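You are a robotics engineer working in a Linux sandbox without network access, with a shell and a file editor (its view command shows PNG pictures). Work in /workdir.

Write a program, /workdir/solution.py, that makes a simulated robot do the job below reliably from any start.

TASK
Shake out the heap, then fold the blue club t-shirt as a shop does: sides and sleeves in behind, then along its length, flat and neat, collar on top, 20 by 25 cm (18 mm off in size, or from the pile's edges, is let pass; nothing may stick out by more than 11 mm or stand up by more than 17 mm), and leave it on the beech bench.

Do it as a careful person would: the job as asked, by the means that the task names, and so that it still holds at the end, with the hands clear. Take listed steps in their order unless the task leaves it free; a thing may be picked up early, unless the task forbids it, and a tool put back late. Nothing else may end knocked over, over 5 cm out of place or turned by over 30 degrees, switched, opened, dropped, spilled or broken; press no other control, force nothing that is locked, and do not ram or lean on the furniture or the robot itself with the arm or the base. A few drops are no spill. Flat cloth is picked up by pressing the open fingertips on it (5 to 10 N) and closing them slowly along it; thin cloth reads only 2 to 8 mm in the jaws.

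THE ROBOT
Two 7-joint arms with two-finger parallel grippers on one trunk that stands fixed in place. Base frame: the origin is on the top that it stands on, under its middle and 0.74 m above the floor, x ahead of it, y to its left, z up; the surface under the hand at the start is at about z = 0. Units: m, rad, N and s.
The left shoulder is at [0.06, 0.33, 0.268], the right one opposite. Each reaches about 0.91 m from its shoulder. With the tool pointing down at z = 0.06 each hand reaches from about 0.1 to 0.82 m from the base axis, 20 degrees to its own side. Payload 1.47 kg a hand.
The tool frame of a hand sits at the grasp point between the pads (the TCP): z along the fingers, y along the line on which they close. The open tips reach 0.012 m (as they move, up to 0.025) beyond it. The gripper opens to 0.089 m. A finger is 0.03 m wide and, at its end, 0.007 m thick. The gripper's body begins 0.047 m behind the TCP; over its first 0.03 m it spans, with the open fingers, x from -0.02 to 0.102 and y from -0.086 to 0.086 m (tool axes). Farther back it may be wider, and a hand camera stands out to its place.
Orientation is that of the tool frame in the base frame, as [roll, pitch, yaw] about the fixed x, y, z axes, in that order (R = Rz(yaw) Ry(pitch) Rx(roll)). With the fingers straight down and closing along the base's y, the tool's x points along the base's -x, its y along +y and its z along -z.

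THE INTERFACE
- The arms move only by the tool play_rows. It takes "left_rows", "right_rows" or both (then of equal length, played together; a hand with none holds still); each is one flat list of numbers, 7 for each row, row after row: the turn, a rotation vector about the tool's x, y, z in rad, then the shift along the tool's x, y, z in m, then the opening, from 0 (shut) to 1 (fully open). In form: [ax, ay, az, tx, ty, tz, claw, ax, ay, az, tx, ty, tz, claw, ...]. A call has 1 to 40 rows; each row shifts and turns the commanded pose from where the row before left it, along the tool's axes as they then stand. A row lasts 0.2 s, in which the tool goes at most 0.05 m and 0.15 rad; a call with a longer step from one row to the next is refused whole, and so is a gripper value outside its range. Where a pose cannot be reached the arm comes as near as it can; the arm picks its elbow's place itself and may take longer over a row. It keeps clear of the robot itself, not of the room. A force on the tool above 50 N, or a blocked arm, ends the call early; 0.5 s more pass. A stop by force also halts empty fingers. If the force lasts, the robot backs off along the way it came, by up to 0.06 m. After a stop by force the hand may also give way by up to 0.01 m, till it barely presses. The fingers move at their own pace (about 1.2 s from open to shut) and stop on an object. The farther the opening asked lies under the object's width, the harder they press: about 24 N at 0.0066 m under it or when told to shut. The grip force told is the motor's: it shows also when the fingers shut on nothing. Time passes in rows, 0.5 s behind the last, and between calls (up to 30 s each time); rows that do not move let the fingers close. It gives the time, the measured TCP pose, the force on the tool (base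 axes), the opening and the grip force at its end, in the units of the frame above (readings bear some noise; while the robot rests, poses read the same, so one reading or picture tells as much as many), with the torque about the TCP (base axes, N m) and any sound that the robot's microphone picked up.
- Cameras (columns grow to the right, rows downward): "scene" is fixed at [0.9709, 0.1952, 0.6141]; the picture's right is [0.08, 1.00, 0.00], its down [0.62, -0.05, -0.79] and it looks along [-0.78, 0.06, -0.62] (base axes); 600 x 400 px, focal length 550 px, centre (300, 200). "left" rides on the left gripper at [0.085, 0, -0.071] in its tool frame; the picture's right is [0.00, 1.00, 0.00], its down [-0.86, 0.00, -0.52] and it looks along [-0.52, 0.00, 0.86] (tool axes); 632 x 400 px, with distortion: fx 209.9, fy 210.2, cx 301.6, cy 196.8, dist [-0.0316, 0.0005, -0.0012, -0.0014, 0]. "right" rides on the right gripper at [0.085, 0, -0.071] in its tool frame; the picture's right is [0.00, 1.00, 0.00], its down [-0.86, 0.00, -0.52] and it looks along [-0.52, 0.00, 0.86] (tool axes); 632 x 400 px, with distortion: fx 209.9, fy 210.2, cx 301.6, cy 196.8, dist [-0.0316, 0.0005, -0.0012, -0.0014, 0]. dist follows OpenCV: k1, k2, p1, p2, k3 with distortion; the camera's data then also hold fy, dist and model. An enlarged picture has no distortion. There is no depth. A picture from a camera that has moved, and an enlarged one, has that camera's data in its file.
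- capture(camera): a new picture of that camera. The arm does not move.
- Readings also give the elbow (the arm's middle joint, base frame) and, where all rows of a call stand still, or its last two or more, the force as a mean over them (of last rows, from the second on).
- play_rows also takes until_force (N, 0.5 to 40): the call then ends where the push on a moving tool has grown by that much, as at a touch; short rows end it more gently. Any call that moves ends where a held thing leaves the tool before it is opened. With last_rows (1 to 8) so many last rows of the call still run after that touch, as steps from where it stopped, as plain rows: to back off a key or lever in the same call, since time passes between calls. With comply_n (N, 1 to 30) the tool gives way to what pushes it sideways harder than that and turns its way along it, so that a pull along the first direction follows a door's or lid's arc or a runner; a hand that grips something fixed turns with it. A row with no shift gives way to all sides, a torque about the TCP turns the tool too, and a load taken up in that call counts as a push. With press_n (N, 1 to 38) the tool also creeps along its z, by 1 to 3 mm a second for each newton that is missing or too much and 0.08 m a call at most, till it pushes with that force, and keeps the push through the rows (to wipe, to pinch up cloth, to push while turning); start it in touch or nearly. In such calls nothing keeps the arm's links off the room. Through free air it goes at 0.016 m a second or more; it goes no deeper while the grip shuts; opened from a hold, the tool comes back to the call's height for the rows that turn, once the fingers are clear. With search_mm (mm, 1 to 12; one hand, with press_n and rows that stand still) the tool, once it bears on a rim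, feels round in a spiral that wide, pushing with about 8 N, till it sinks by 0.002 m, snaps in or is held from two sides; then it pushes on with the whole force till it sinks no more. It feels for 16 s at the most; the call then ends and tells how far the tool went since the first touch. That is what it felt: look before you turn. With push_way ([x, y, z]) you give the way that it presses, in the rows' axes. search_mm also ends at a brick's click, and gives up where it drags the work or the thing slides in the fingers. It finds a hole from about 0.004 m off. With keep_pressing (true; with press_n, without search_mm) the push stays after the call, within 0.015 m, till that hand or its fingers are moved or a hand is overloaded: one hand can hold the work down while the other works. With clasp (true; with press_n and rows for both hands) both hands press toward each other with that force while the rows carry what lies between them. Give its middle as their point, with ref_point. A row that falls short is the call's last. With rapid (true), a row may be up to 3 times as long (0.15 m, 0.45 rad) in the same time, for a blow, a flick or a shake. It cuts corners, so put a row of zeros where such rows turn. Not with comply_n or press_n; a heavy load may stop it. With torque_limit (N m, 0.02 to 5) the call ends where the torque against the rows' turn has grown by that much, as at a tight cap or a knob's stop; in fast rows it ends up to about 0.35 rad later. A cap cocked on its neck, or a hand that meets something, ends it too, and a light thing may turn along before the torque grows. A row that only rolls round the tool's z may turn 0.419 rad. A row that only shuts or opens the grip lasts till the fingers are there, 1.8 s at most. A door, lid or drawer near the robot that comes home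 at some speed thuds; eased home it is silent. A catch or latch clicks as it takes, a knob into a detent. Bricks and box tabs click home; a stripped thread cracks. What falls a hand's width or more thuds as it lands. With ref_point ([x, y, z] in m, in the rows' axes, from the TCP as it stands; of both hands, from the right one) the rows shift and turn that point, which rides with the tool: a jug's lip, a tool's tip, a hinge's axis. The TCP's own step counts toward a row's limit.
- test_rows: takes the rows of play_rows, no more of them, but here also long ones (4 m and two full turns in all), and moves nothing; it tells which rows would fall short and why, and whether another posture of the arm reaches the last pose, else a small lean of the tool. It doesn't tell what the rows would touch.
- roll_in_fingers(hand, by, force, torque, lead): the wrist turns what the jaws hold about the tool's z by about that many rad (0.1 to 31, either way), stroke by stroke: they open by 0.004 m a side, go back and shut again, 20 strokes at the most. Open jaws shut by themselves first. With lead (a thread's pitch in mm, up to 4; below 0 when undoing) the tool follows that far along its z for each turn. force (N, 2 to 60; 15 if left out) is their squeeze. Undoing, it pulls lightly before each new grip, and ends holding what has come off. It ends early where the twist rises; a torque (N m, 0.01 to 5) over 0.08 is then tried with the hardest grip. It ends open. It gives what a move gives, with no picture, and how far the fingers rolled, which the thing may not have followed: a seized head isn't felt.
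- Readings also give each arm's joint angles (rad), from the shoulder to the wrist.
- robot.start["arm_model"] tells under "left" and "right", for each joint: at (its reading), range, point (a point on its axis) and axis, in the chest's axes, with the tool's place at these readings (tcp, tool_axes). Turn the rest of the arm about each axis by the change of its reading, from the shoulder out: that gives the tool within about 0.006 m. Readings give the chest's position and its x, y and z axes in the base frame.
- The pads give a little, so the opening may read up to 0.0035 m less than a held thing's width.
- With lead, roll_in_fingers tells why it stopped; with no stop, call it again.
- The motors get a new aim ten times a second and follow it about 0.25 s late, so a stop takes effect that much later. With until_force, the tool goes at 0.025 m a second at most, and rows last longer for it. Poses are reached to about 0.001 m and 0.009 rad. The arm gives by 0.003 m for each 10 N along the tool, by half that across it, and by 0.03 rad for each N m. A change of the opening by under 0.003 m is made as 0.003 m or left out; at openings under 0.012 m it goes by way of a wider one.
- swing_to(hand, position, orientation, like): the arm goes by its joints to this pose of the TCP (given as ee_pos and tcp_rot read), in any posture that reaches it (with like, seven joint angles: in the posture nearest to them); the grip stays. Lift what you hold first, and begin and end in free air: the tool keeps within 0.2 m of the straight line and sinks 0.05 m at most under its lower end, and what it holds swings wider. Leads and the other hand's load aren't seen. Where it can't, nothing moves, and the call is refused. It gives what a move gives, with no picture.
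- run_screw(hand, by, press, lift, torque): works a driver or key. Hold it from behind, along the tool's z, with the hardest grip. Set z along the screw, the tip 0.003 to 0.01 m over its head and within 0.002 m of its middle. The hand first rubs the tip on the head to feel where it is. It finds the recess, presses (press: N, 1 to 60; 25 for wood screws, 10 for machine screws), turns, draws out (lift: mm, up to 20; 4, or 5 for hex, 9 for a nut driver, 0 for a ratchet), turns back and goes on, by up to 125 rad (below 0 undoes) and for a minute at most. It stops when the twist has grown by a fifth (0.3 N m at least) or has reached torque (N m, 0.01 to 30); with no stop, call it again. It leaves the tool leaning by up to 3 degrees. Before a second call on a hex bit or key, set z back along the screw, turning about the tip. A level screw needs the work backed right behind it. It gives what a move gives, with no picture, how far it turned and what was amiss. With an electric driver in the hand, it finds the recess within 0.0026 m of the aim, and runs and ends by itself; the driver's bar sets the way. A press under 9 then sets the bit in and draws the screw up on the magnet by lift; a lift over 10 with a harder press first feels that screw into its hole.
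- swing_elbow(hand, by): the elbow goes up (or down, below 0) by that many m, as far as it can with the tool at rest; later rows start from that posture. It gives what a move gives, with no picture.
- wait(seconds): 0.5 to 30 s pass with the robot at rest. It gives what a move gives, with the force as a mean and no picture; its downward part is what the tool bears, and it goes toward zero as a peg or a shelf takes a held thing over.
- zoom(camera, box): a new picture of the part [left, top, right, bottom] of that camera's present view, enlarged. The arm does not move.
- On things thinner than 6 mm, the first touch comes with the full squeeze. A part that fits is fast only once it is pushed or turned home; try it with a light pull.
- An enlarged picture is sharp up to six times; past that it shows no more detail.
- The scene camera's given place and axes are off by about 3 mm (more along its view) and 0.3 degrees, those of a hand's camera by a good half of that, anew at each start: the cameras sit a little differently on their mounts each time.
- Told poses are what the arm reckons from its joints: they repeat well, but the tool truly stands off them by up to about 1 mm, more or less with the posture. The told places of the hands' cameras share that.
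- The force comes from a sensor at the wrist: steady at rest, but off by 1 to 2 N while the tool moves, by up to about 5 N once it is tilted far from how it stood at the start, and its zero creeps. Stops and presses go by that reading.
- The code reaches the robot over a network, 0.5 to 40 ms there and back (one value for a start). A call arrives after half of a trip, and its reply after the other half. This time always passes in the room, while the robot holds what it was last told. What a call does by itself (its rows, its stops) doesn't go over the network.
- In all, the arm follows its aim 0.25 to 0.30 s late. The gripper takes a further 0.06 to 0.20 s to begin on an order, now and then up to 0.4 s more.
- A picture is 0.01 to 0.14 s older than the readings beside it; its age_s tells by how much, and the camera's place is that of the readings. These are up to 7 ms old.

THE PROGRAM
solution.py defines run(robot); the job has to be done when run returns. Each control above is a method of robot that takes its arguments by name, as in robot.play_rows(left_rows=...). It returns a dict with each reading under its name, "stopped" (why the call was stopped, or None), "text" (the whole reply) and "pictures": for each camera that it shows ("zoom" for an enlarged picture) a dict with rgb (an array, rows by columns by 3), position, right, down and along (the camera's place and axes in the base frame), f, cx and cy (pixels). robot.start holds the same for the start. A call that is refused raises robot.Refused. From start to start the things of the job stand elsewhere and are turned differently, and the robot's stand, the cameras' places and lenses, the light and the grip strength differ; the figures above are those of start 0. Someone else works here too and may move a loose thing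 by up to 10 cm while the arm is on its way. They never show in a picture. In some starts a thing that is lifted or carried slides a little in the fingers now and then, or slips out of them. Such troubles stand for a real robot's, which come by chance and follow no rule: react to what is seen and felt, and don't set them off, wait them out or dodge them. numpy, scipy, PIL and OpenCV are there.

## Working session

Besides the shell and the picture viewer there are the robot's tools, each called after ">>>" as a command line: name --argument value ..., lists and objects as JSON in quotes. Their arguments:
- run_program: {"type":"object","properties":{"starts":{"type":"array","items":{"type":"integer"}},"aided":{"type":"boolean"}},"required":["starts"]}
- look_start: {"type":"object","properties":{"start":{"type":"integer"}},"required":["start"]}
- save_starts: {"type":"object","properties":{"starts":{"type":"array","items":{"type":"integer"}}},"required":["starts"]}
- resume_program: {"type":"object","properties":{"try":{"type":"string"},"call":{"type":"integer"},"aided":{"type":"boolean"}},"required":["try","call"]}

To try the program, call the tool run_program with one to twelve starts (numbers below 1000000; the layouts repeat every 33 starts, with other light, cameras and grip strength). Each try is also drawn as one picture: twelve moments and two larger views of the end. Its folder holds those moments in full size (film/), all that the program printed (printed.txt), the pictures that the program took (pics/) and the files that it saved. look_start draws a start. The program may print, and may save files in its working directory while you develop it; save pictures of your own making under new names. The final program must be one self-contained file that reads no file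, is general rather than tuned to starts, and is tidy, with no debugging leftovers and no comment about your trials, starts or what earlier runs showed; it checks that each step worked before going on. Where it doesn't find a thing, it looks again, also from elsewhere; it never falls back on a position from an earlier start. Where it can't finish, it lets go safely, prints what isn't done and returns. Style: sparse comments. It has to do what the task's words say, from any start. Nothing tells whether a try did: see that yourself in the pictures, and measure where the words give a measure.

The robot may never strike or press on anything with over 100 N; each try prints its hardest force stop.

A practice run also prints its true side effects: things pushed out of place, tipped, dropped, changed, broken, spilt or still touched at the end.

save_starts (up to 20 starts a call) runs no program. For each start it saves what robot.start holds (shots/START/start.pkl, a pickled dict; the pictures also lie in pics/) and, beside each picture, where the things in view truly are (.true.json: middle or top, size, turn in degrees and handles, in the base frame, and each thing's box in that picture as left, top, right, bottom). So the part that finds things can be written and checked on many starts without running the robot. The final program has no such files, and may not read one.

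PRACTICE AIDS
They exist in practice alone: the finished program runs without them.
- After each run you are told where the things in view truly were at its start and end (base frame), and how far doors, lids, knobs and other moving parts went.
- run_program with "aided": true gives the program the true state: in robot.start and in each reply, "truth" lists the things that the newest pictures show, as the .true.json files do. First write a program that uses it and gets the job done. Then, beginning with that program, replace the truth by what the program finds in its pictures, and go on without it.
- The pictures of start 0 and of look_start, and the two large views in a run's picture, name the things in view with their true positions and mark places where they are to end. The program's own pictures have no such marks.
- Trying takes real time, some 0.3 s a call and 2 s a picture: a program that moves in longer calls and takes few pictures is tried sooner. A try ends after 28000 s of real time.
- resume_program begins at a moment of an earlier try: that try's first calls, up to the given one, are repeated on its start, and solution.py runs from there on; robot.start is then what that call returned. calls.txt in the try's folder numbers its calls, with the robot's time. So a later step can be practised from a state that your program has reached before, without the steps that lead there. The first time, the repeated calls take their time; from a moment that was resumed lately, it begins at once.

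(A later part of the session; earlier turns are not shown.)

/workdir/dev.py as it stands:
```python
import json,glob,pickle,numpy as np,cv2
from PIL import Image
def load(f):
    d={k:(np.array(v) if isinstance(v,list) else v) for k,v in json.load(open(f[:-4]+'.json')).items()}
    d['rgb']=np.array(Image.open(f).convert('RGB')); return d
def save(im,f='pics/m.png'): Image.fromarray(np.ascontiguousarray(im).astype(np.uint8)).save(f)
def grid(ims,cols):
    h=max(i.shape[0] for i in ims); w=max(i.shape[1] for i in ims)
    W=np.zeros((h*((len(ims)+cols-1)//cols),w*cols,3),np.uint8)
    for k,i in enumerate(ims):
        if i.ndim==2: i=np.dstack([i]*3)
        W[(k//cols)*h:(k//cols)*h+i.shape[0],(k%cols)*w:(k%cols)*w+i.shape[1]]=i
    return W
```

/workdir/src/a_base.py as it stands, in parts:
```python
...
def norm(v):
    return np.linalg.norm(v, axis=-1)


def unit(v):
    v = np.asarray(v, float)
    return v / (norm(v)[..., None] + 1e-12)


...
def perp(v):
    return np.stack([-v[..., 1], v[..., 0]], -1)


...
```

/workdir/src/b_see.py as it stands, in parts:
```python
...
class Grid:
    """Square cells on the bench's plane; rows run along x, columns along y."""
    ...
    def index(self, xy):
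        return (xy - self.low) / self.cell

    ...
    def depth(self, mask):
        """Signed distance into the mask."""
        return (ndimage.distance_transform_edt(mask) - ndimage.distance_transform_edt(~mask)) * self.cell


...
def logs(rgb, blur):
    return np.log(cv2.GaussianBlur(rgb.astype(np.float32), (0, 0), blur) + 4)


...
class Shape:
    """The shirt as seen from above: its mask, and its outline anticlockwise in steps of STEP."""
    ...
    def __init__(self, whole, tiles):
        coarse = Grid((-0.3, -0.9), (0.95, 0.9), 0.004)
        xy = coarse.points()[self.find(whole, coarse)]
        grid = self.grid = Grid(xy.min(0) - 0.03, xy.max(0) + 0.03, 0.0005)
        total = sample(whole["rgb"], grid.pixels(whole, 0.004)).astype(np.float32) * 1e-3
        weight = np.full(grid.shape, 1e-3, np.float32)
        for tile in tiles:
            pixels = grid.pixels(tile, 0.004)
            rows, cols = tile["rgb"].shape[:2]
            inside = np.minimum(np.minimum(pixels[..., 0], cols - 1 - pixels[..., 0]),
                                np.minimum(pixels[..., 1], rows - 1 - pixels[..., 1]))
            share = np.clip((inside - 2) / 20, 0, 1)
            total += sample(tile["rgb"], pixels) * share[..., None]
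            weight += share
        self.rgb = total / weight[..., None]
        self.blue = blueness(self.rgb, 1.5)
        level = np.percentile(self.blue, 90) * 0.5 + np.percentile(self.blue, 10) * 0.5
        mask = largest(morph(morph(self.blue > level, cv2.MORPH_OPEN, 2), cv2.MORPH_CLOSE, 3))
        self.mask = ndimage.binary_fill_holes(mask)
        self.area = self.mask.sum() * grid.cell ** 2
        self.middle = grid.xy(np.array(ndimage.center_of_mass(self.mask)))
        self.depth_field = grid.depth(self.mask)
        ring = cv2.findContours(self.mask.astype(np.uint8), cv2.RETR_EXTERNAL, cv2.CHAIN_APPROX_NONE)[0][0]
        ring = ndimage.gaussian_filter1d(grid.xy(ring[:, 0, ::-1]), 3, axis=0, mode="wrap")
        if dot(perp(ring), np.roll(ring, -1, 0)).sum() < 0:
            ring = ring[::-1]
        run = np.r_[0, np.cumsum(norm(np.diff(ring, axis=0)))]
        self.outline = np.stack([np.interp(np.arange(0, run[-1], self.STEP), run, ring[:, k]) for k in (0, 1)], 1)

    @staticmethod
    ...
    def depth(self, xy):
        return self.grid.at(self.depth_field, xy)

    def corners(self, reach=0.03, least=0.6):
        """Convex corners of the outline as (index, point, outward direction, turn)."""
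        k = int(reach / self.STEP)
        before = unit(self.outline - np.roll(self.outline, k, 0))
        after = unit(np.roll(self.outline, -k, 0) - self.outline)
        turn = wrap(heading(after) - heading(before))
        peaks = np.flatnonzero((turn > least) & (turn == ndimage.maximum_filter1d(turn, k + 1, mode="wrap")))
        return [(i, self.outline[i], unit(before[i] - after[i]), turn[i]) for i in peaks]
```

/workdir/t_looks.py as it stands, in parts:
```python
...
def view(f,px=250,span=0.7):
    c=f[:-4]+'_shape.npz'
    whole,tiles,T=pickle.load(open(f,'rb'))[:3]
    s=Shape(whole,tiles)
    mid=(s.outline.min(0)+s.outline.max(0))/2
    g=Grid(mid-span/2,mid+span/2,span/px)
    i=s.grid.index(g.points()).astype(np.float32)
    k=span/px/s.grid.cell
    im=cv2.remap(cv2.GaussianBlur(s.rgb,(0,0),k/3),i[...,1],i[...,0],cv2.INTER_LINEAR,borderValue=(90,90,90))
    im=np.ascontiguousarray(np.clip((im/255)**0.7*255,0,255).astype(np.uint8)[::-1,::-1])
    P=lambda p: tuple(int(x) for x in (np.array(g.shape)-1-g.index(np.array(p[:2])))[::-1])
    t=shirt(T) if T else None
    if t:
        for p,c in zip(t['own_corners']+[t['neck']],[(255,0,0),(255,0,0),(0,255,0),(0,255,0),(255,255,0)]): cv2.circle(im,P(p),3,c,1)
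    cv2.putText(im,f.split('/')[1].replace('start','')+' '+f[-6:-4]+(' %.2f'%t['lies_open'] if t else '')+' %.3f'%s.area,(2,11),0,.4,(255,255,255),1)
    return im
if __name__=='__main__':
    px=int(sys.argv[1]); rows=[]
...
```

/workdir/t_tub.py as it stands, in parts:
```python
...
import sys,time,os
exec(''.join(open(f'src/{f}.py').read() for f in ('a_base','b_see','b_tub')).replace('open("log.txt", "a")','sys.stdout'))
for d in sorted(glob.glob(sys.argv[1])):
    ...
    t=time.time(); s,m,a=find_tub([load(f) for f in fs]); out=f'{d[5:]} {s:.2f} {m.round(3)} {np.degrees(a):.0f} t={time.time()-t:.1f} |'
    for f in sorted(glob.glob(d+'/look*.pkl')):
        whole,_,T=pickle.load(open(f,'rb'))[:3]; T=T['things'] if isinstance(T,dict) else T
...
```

```bash
cd /workdir
cat > src/b_tee.py <<'EOF'


def resample(points, step):
    run = np.r_[0, np.cumsum(norm(np.diff(points, axis=0)))]
    return np.stack([np.interp(np.arange(0, run[-1], step), run, points[:, k]) for k in (0, 1)], 1)


def outward(ring, reach):
    return -perp(unit(np.roll(ring, -reach, 0) - np.roll(ring, reach, 0)))


def mirrored(half):
    return np.r_[half, half[::-1] * [-1, 1]]


# The shirt laid flat, as (across, up from the middle of the hem).
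HEM, ARMPIT, CUFF, SLEEVE, SEAM, COLLAR, NECK = map(np.array, (
    (0.177, 0), (0.177, 0.291), (0.211, 0.279), (0.267, 0.371), (0.149, 0.451), (0.053, 0.494), (0, 0.477)))
TEE = mirrored(np.array([(0, 0), HEM, ARMPIT, CUFF, SLEEVE, SEAM, (0.066, 0.478), COLLAR, (0.027, 0.481), NECK]))
TEE_AREA = 0.181
TEE_RING = resample(TEE, 0.006)
TEE_OUT = outward(TEE_RING, 1)
TEE_GRID = Grid((-0.6, -0.4), (0.6, 0.9), 0.004)
TEE_DEPTH = TEE_GRID.depth(cv2.fillPoly(np.zeros(TEE_GRID.shape, np.uint8), [np.rint(TEE_GRID.index(TEE)[:, ::-1]).astype(int)], 1) > 0)
ARMHOLE = resample(np.array([(0.146, 0.445), (0.14, 0.41), (0.139, 0.37), (0.148, 0.33), (0.172, 0.295)]), 0.006)


def on_print(uv):
    """How near points of the front lie to its lettering and to its rings."""
    text = norm(np.maximum(np.abs(uv - [0, 0.269]) - [0.07, 0.013], 0))
    rings = np.abs(norm(np.abs(uv - [0, 0.349]) - 0.028) - 0.02)
    cross = norm(np.maximum(np.abs(uv - [0, 0.349]) - 0.03, 0))
    return np.minimum(text, cross + 0.004), rings


class Tee:
    """The flat shirt's outline put at some place and turn on what is seen."""

    def __init__(self, hem, up):
        self.hem, self.up, self.right = hem, up, -perp(up)

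    def at(self, uv, side=1):
        uv = np.asarray(uv)
        return self.hem + side * uv[..., :1] * self.right + uv[..., 1:] * self.up

    def turned(self, uv, side=1):
        return self.at(uv, side) - self.hem

    def own(self, xy):
        return (xy - self.hem) @ np.array([self.right, self.up]).T

    def match(self, shape, part, slack):
        """For points of the outline: how well the seen outline runs along them, and where."""
        points, out = self.at(TEE_RING[part]), self.turned(TEE_OUT[part])
        ring, ring_out = shape.outline[::2], shape.out[::2]
        misfit = (norm(points[:, None] - ring) / slack) ** 2 + (1 - out @ ring_out.T) / 0.1
        i = misfit.argmin(1)
        return np.exp(-0.5 * misfit[np.arange(len(i)), i]), ring[i]

    def snug(self, shape, part=slice(None), slacks=(0.02, 0.015, 0.01, 0.01)):
        tee = self
        for slack in slacks:
            weight, seen = tee.match(shape, part, slack)
            points, out = tee.at(TEE_RING[part]), tee.turned(TEE_OUT[part])
            pivot = points.mean(0)
            rows = np.c_[out, dot(perp(points - pivot), out) / 0.1]
            step = np.linalg.solve(rows.T * weight @ rows + 0.5 * np.eye(3), rows.T * weight @ dot(seen - points, out))
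            turn = step[2] / 0.1
            spin = np.array([way(turn), perp(way(turn))])
            tee = Tee(pivot + step[:2] + (tee.hem - pivot) @ spin, tee.up @ spin)
        return tee

    def rate(self, shape):
        self.fits = self.match(shape, slice(None), 0.01)[0]
        self.spill = (TEE_GRID.at(TEE_DEPTH, self.own(shape.cells)) < -0.015).mean() * shape.area
        white, orange = on_print(self.own(shape.white))[0], on_print(self.own(shape.orange))[1]
        self.printed = (np.exp(-(white / 0.01) ** 2).sum() + np.exp(-(orange / 0.008) ** 2).sum()) * 0.004 ** 2
        self.seams = [shape.seam_along(self.at(ARMHOLE, s)) for s in (1, -1)]
        self.score = (0.006 * (self.fits * np.where(TEE_RING[:, 1] > 0.27, 1.3, 1)).sum() - 12 * self.spill
                      + 150 * self.printed + 0.25 * sum(self.seams))
        return self.score


def recognise(shape):
    """The places of the flat outline that explain the picture best, best first."""
    grid = Grid(shape.middle - 0.6, shape.middle + 0.6, 0.008)
    ring, out = shape.outline[::3], shape.out[::3]
    found = []
    for turn in np.radians(np.arange(0, 360, 5)):
        tee = Tee(np.zeros(2), way(turn))
        i, j = np.nonzero(out @ tee.turned(TEE_OUT).T > 0.96)
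        cells = np.clip(np.rint(grid.index(ring[i] - tee.at(TEE_RING[j]))).astype(int), 0, grid.shape[0] - 1)
        votes = np.zeros(grid.shape, np.float32)
        np.add.at(votes, tuple(cells.T), 1)
        votes = cv2.GaussianBlur(votes, (0, 0), 1.2)
        peaks = np.argwhere((votes == ndimage.maximum_filter(votes, 5)) & (votes > 0.4 * votes.max()))
        for peak in sorted(peaks, key=lambda p: -votes[tuple(p)])[:6]:
            found.append(Tee(grid.xy(peak), way(turn)))
    found = [tee.snug(shape) for tee in sorted(found, key=lambda t: -t.rate(shape))[:30]]
    return sorted(found, key=lambda t: -t.rate(shape))
EOF
python3 - <<'EOF'
s=open('/workdir/src/b_see.py').read()
s=s.replace('''        run = np.r_[0, np.cumsum(norm(np.diff(ring, axis=0)))]
        self.outline = np.stack([np.interp(np.arange(0, run[-1], self.STEP), run, ring[:, k]) for k in (0, 1)], 1)
''','''        self.outline = resample(ring, self.STEP)
        self.out = outward(self.outline, 3)
        xy, inside = grid.points()[::8, ::8], self.depth_field[::8, ::8] > 0.004
        light = logs(self.rgb, 1.5)
        tint = light[::8, ::8] - np.median(light[self.mask], 0)
        self.cells = xy[::2, ::2][inside[::2, ::2]]
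        self.orange = xy[inside & (tint[..., 0] > 0.35) & (tint[..., 2] < 0.02)]
        self.white = xy[inside & (tint[..., 0] > 0.5) & (tint[..., 2] > 0.1)]
        self.grey = logs(self.rgb, 0.8)[..., 1:].mean(-1)
''')
s=s.replace('''    def corners(self''','''    def seam_along(self, curve):
        """From 0 to 1: how surely a stitched seam runs beside the curve."""
        return 0.0

    def corners(self''')
open('/workdir/src/b_see.py','w').write(s)
EOF
cat > t_rec.py <<'EOF'
from dev import *
import sys,time,os
exec(''.join(open(f'src/{f}.py').read() for f in ('a_base','b_see','b_tee')).replace('open("log.txt", "a")','sys.stdout'))
def shirt(T):
    T=T["things"] if isinstance(T,dict) else T
    return ([t for t in T or [] if "t-shirt" in t["name"]] or [None])[0]
def getshape(f):
    whole,tiles,T=pickle.load(open(f,'rb'))[:3]
    return Shape(whole,tiles),shirt(T)
def canvas(s,px,span=0.72):
    mid=(s.outline.min(0)+s.outline.max(0))/2
    g=Grid(mid-span/2,mid+span/2,span/px)
    i=s.grid.index(g.points()).astype(np.float32); k=span/px/s.grid.cell
    im=cv2.remap(cv2.GaussianBlur(s.rgb,(0,0),k/3),i[...,1],i[...,0],cv2.INTER_LINEAR,borderValue=(90,90,90))
    im=np.ascontiguousarray(np.clip((im/255)**0.7*255,0,255).astype(np.uint8)[::-1,::-1])
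    return im,lambda p: tuple(int(x) for x in (np.array(g.shape)-1-g.index(np.array(p[:2])))[::-1])
if __name__=='__main__':
    ims=[]
    for f in sorted(sum([glob.glob(a+'/look*.pkl') for a in sys.argv[2:]],[])):
        if any(k in f for k in ('008_start13/look06','008_start13/look07','008_start3/look07','008_start3/look08','008_start3/look09')): continue
        s,t=getshape(f)
        if s.area<float(sys.argv[1]): continue
        t0=time.time(); R=recognise(s); r=R[0]; dt=time.time()-t0
        alt=([x for x in R if dot(x.up,r.up)<.9 or norm(x.hem-r.hem)>.08] or [r])[0]
        im,P=canvas(s,250)
        for p,w in zip(r.at(TEE_RING),r.fits): cv2.circle(im,P(p),0,(255,int(255*w),0),-1)
        for p in s.white: cv2.circle(im,P(p),0,(255,0,255),-1)
        for p in s.orange: cv2.circle(im,P(p),0,(255,0,0),-1)
        if t:
            for p,c in zip(t['own_corners']+[t['neck']],[(255,0,0),(255,0,0),(0,255,0),(0,255,0),(255,255,0)]): cv2.circle(im,P(p),3,c,1)
        cv2.putText(im,f.split('/')[1].split('start')[1]+'-'+f[-6:-4]+' %.2f/%.2f p%.1f s%.1f %.1f'%(r.score,alt.score,r.printed*1e3,*r.seams),(2,11),0,.4,(255,255,255),1)
        ims.append(im)
    print(dt,len(ims)); save(grid(ims,8))
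EOF
python3 t_rec.py 0.07 'runs/008_*'
```

```text
Traceback (most recent call last):
  File "/workdir/t_rec.py", line 23, in <module>
    t0=time.time(); R=recognise(s); r=R[0]; dt=time.time()-t0
                      ~~~~~~~~~^^^
  File "<string>", line 486, in recognise
IndexError: index 150 is out of bounds for axis 1 with size 150
```

View /workdir/pics/m.png

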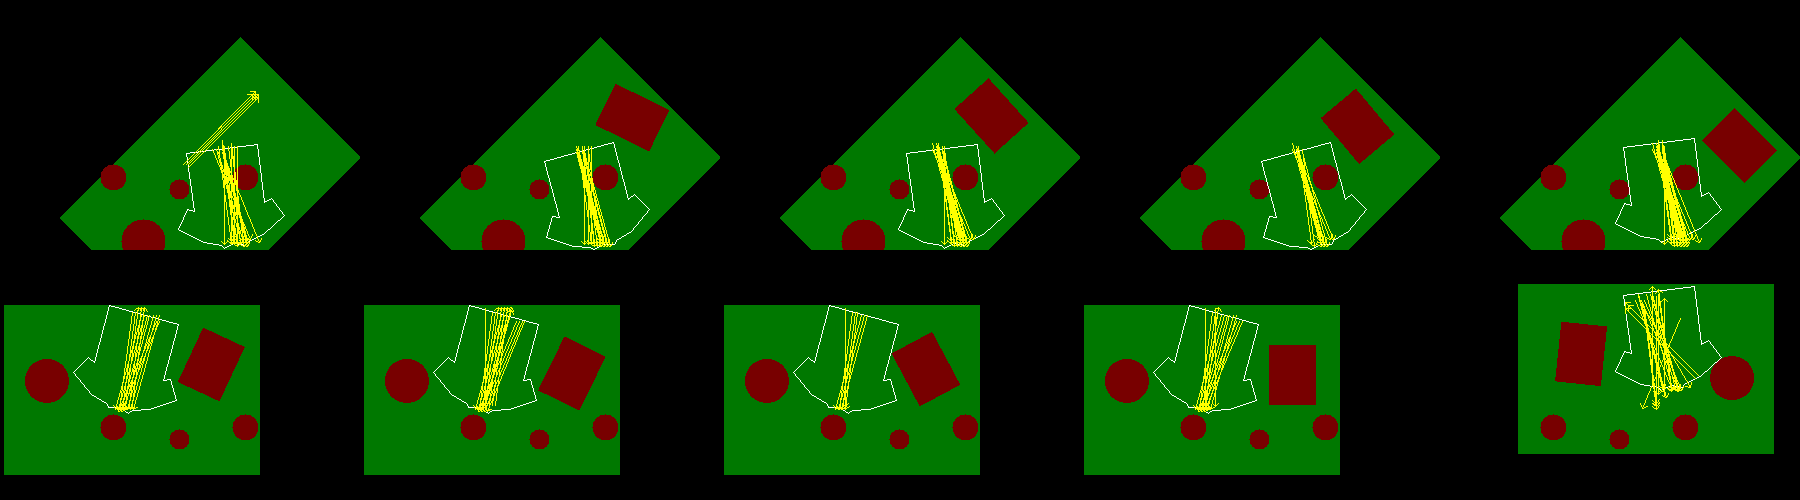

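```bash
cd /workdir; sed -i 's/0, grid.shape\[0\] - 1)$/0, min(grid.shape) - 1)/' src/b_tee.py; python3 t_rec.py 0.07 'runs/008_*'
```

```text
2.1209304332733154 42
```

View /workdir/pics/m.png

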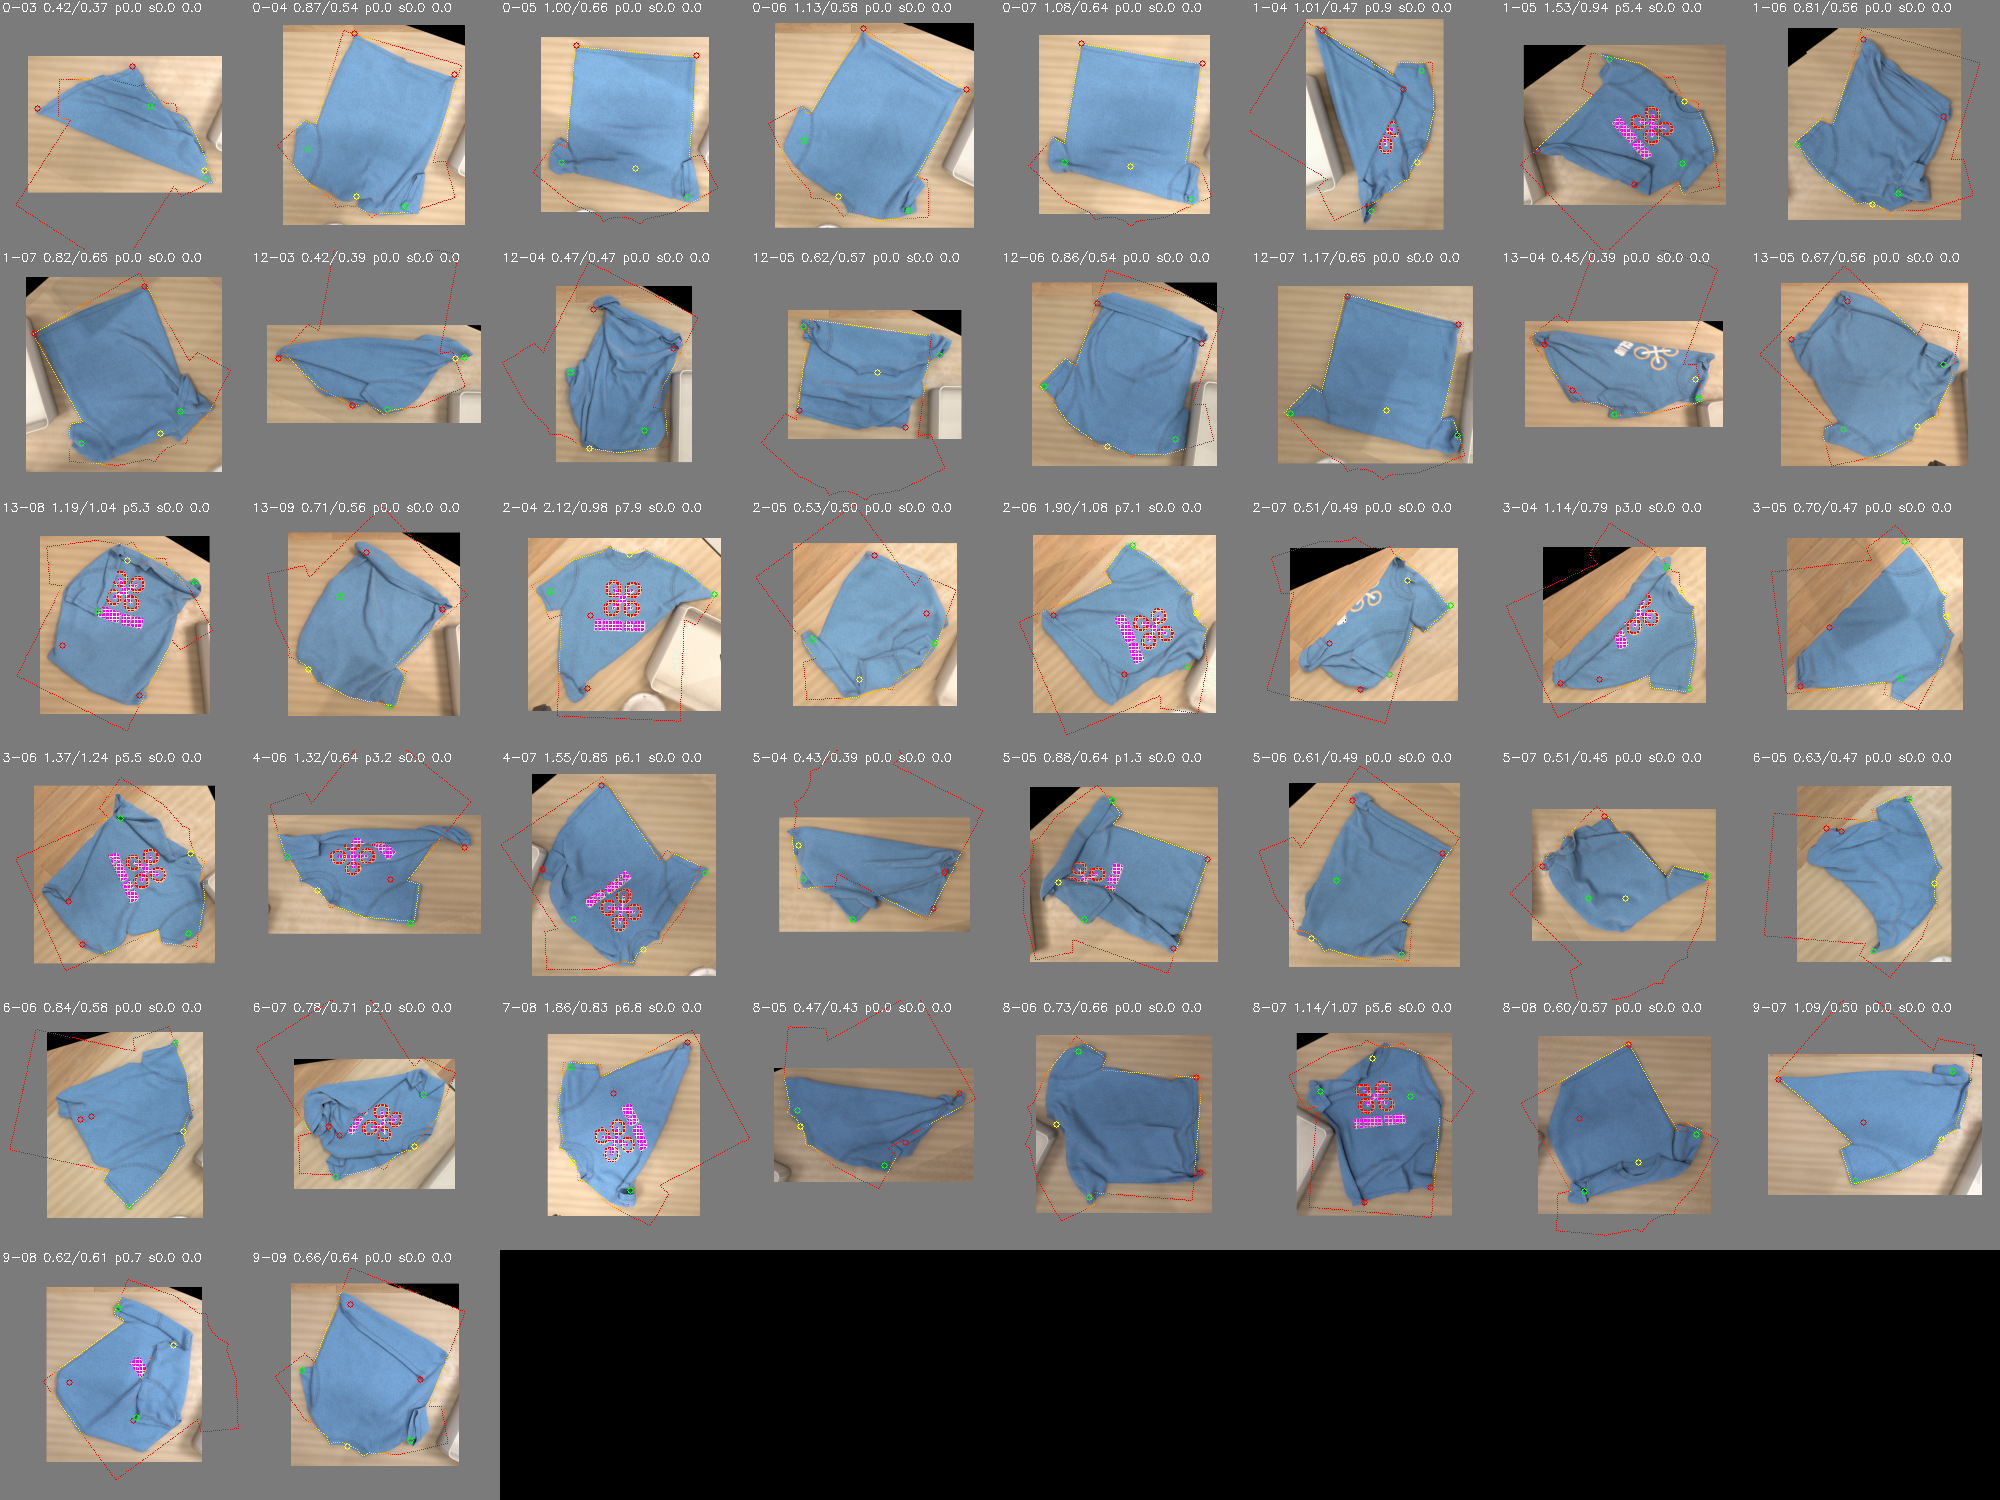

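```bash
cd /workdir; ls runs/008_start0/pics/*scene.png runs/008_start12/pics/*scene.png runs/008_start1/pics/*scene.png | tr '\n' ' '; python3 - <<'EOF'
from dev import *
fs=sorted(glob.glob('runs/008_start0/pics/*scene.png'))[1:]+sorted(glob.glob('runs/008_start12/pics/*scene.png'))[-2:]+sorted(glob.glob('runs/008_start1/pics/*scene.png'))[-2:]
save(grid([load(f)['rgb'] for f in fs],3))
EOF
awk '/LOOK 5/{f=1} /LOOK 6/{f=0} f' runs/008_start12/log.txt | grep play | sed -E 's/\[-?[0-9]\.[0-9](, -?[0-9]\.[0-9]){6}\]//g' | cut -c1-170
```

```text
runs/008_start0/pics/000_scene.png runs/008_start0/pics/039_scene.png runs/008_start0/pics/060_scene.png runs/008_start0/pics/082_scene.png runs/008_start0/pics/103_scene.png runs/008_start0/pics/124_scene.png runs/008_start1/pics/000_scene.png runs/008_start1/pics/052_scene.png runs/008_start1/pics/072_scene.png runs/008_start1/pics/093_scene.png runs/008_start1/pics/114_scene.png runs/008_start12/pics/000_scene.png runs/008_start12/pics/039_scene.png runs/008_start12/pics/060_scene.png runs/008_start12/pics/082_scene.png runs/008_start12/pics/103_scene.png runs/008_start12/pics/124_scene.png [2186]    play 118.8 10 {'rapid': True} l [0.422, 0.299, 0.091] 0.045 [-0.1, -0.4, 0.1]  r [0.384, 0.024, 0.09] 0.044 [0.0, -0.4, -0.5]  
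[2201]    play 120.8 3 {} l [0.423, 0.3, 0.008] 0.045 [-0.2, -0.5, 0.6]  r [0.381, 0.027, 0.009] 0.044 [0.0, -0.3, -0.2]  
[2271]    play 122.9 5 {'press_n': 7} l [0.43, 0.293, 0.003] 0.009 [-0.4, -0.3, 8.9]  r [0.392, 0.032, 0.002] 0.004 [1.9, -2.1, 9.2]  
[2359]    play 125.9 7 {'rapid': True} l [0.464, 0.254, 0.495] 0.005 [0.0, -0.2, 0.0]  r [0.363, -0.001, 0.495] 0.004 [0.2, -0.1, -0.8]  
[2391]    play 127.6 8 {'until_force': 2.5} l [0.469, 0.267, 0.495] 0.005 [-0.9, -2.1, -0.1]  r [0.356, -0.016, 0.494] 0.004 [1.0, 1.8, -0.7]  stopped in row 6 (right han
[2426]    play 130.0 9 {'rapid': True} l [0.467, 0.263, 0.5] 0.005 [-0.4, -0.8, -0.8]  r [0.356, -0.009, 0.5] 0.004 [0.8, 0.7, -0.9]  
[2498]    play 134.8 17 {'rapid': True} l [0.666, 0.182, 0.018] 0.005 [-0.4, -1.0, 0.1]  r [0.554, -0.09, 0.018] 0.004 [0.5, 0.7, -0.4]  
[2523]    play 137.4 6 {} l [0.667, 0.182, 0.106] 0.045 [0.0, 0.1, 0.1]  r [0.554, -0.091, 0.108] 0.044 [0.4, -0.5, -0.4]  
[2527]    play 140.6 9 {'rapid': True} l [0.386, 0.143, 0.461] 0.089 [-0.5, -0.4, 0.0]  r [0.41, -0.419, 0.33] 0.088 [0.3, -0.5, -0.3]  
```

View /workdir/pics/m.png

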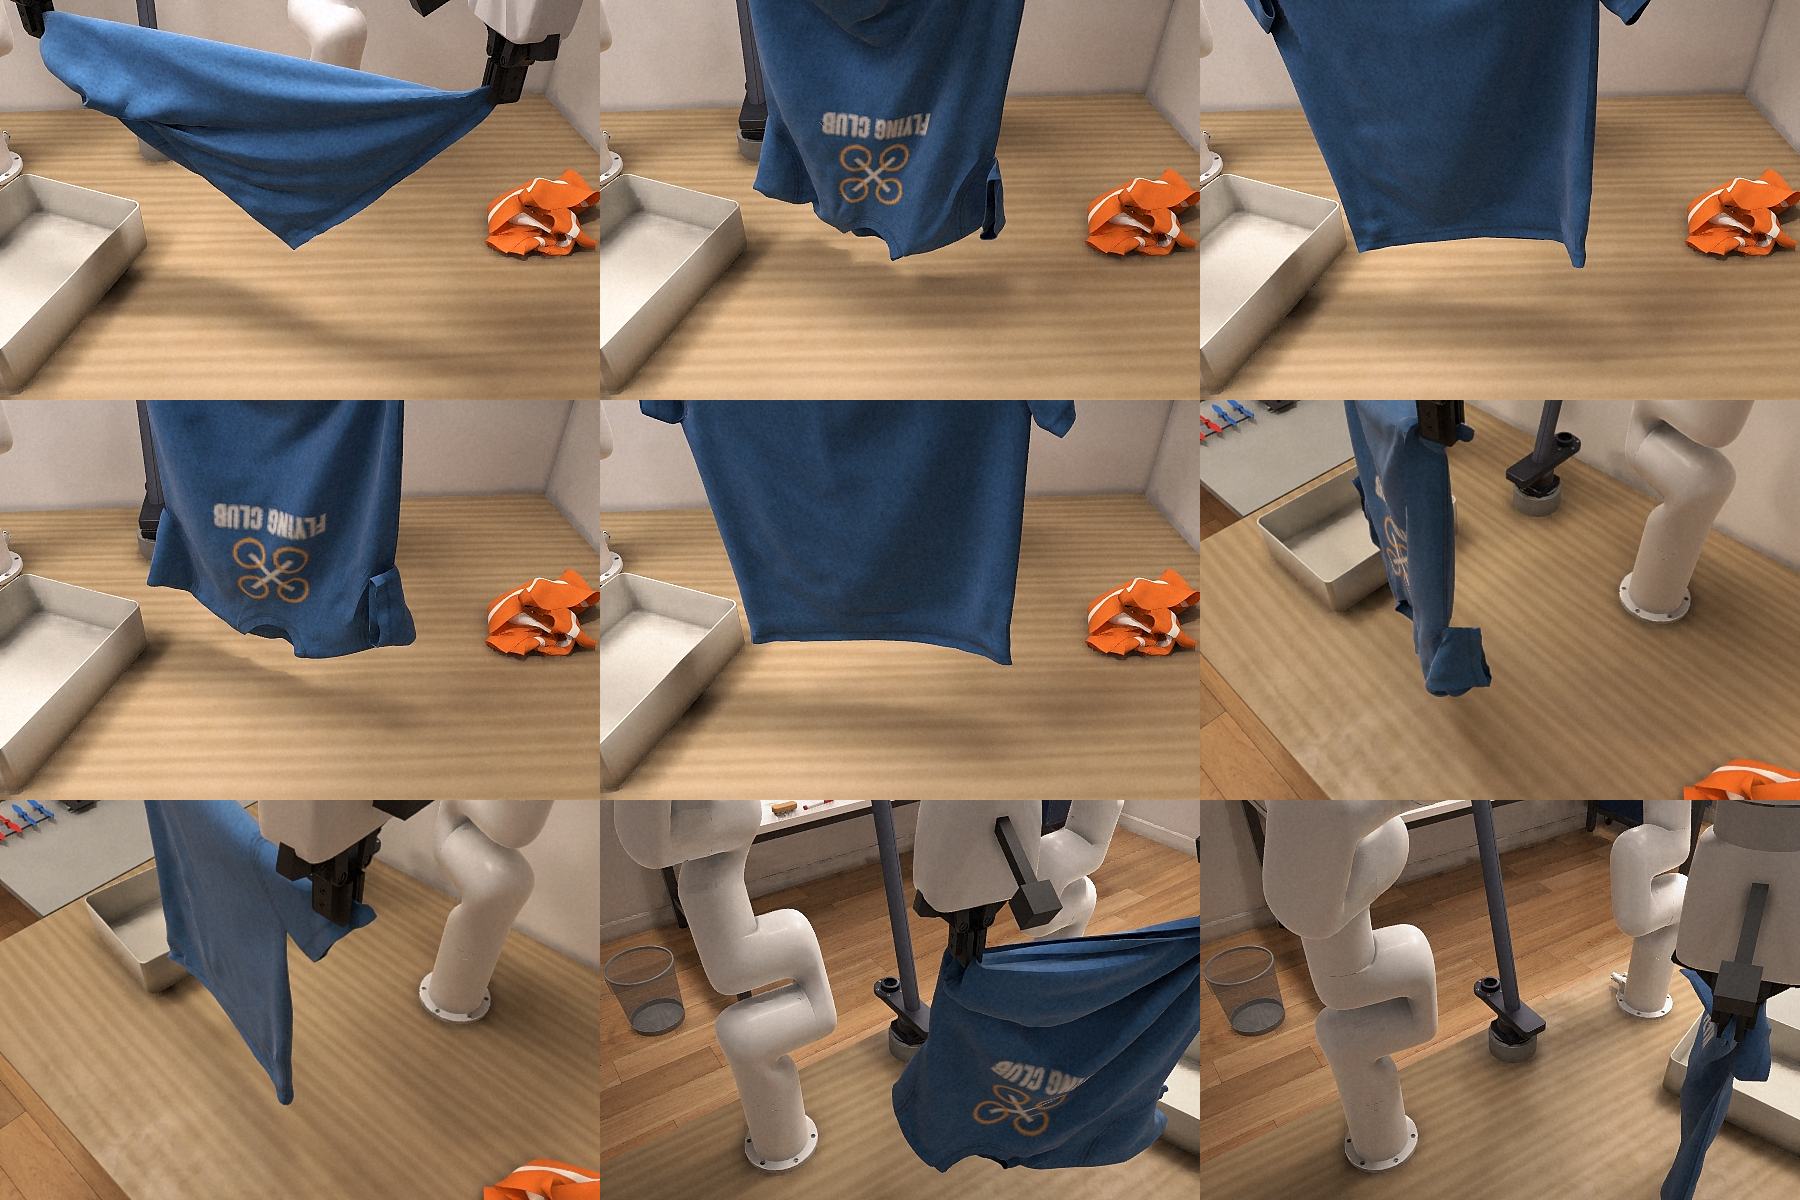

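```bash
cd /workdir; for s in 2 6 4; do echo == $s; awk '/LOOK 1/{f=1} /LOOK 4/{f=0} f' runs/008_start$s/log.txt | grep -E "press_n|LOOK" | sed -E 's/\[-?[0-9]\.[0-9](, -?[0-9]\.[0-9]){6}\]//g' | cut -c1-130; done; awk '/LOOK 3/{f=1} /LOOK 4/{f=0} f' runs/008_start4/log.txt | sed -E 's/\[-?[0-9]\.[0-9](, -?[0-9]\.[0-9]){6}\]//g' | cut -c1-150;  grep -h -B1 tidy runs/008_start{0,13,3}/log.txt | sed -E 's/play ([0-9.]+) .*/play \1/' | cut -c1-200 | head -20; python3 -c "
import pickle,numpy as np
s=pickle.load(open('shots/0/start.pkl','rb'))
print(np.round(s['arm_model']['left']['range'],2).tolist(), np.round(s['arm_model']['right']['range'],2).tolist())"
```

```text
== 2
[26] LOOK 1 8.8 right area 0.031
[218]    play 18.7 11 {'press_n': 7} l [0.279, 0.013, 0.004] 0.007 [2.2, -1.7, 6.9]  
[638] LOOK 2 32.0 left area 0.036
[745]    play 41.0 11 {'press_n': 7} l [0.29, 0.08, 0.002] 0.004 [0.0, -2.5, 7.2]  
[1112] LOOK 3 55.0 left area 0.063
[1219]    play 62.8 11 {'press_n': 7} l [0.234, 0.181, 0.003] 0.006 [-1.6, 1.2, 6.6]  r [0.346, -0.256, -0.0] 0.004 [-1.6, -4.3, 7
== 6
[26] LOOK 1 9.0 right area 0.031
[156]    play 18.3 11 {'press_n': 7} r [0.195, -0.077, 0.003] 0.005 [-1.0, -1.9, 7.2]  
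[551] LOOK 2 32.3 right area 0.041
[661]    play 42.2 11 {'press_n': 7} r [0.314, -0.007, 0.004] 0.005 [1.3, -2.1, 6.1]  
[970] LOOK 3 54.6 right area 0.046
[1094]    play 62.4 11 {'press_n': 7} l [0.206, 0.087, 0.006] 0.006 [-1.7, 0.6, 6.7]  r [0.395, -0.149, 0.004] 0.006 [-0.2, -2.9, 
== 4
[22] LOOK 1 9.1 left area 0.031
[206]    play 22.6 11 {'press_n': 7} r [0.179, -0.142, 0.006] 0.011 [2.2, 1.8, 6.7]  
[601] LOOK 2 36.8 right area 0.054
[700]    play 46.5 11 {'press_n': 7} r [0.254, -0.211, 0.002] 0.004 [-2.7, 1.7, 9.5]  
[1035] LOOK 3 60.1 right area 0.068
[1142]    play 71.8 11 {'press_n': 7} r [0.52, -0.494, 0.0] 0.003 [1.3, -2.9, 5.0]  
[1035] LOOK 3 60.1 right area 0.068
[1035] TRUTH 0.38 [[0.131, -0.162, 0.002], [0.382, -0.272, 0.003], [0.527, -0.483, 0.042], [0.247, -0.158, 0.001]] [0.41, -0.266, 0.025] cone2
[1035] cone length 0.54
[1035]    curtain cost 0.0
[1035]   spread 0.0 [0.55, -0.195] [-1.0, 0.0] -1 -0.841
[1041]    test: left hand would fall short: row 9, 10 (row 9: the arm would meet the other arm; short by 0.011 m and 0.0 rad; another posture of the a
[1041]    curtain cost 0.0
[1041]   spread 0.0 [0.415, -0.225] [0.5, 0.866] 1 0.206
[1046]    test: left hand would fall short: row 9, 10 (row 9: the arm would meet the other arm; short by 0.011 m and 0.0 rad; another posture of the a
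[1046]    curtain cost 0.0
[1046]   spread 0.0 [0.415, -0.225] [0.707, 0.707] 1 -0.056
[1051]    test: left hand would fall short: row 9, 10 (row 9: the arm would meet the other arm; short by 0.011 m and 0.0 rad; another posture of the a
[1051]    curtain cost 0.0
[1051]   spread 0.0 [0.34, -0.18] [0.793, 0.609] 1 -0.187
[1055]    test: left hand would fall short: row 9, 10 (row 9: the arm would meet the other arm; short by 0.011 m and 0.0 rad; another posture of the a
[1055]    curtain cost 0.0
[1055]   spread 0.0 [0.34, -0.18] [0.924, 0.383] 1 -0.449
[1061]    test: left hand would fall short: row 9, 10 (row 9: the arm would meet the other arm; short by 0.011 m and 0.0 rad; another posture of the a
[1061]    cone cost 0.0
[1061]   trail left 0.0 [[0.147, -0.165, 0.008, -0.095, 0.0, 0.0, 0.5], [0.224, -0.101, 0.25, -0.095, 0.0, -0.0, 0.0], [0.166, 0.074, 0.58, -0.262, -0
[1065]    play 63.4 9 {'rapid': True} r [0.264, -0.589, 0.299] 0.089 [0.0, -0.2, 0.0]  
[1068]    test: left hand would fall short: row 9, 10 (row 9: the arm would meet the other arm; short by 0.026 m and 0.017 rad; another posture of the
[1068]    cone cost 0.0
[1068]   trail right 0.001 [[0.524, -0.501, 0.008, -1.0, 0.0, 0.0, 0.5], [0.459, -0.425, 0.25, -1.0, 0.0, -0.0, 0.0], [0.18, -0.125, 0.58, -0.785, -0.
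[1070]    play 65.2 5 {'rapid': True} l [0.264, 0.59, 0.3] 0.089 [-0.1, 0.0, 0.0]  
[1074]    play 67.9 10 {'rapid': True} r [0.524, -0.501, 0.089] 0.044 [-0.3, 0.2, 0.0]  
[1086]    play 69.1 3 {} r [0.524, -0.501, 0.009] 0.044 [0.1, 0.0, -0.2]  
[1142]    play 71.8 11 {'press_n': 7} r [0.52, -0.494, 0.0] 0.003 [1.3, -2.9, 5.0]  
[1271]    play 77.1 19 {'rapid': True} r [0.18, -0.123, 0.577] 0.003 [-0.3, 0.0, -0.8]  
[1378]    play 81.0 14 {'rapid': True} r [0.501, -0.451, 0.017] 0.003 [-0.4, 0.2, 0.0]  
[1411]    play 82.7 6 {} r [0.501, -0.451, 0.107] 0.044 [-0.1, 0.0, -0.1]  
[1415]    play 85.1 9 {'rapid': True} l [0.409, 0.419, 0.33] 0.089 [0.3, -0.3, -0.1]  r [0.354, -0.268, 0.46] 0.089 [0.3, 0.1, -0.4]  
[1033]    play 56.0
[1039]    tidy 59.6 left [1.855, 1.009, -2.536, 1.763, 0.853, 2.026, -0.808] [0.38, -0.524, 0.005, 1.855, 0.003, 1.557, -0.007]
--
[2382]    play 127.8
[2386]    tidy 130.9 left [-0.37, -0.195, 1.279, 1.408, 0.223, 1.539, -0.145] [1.033, -0.044, 0.065, 1.421, -0.002, 1.511, 0.0]
[[-3.05, 3.05], [-2.02, 2.06], [-3.05, 3.05], [-0.05, 3.16], [-3.05, 3.05], [-1.66, 3.11], [-3.05, 3.05]] [[-3.05, 3.05], [-2.02, 2.06], [-3.05, 3.05], [-0.05, 3.16], [-3.05, 3.05], [-1.66, 3.11], [-3.05, 3.05]]
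```

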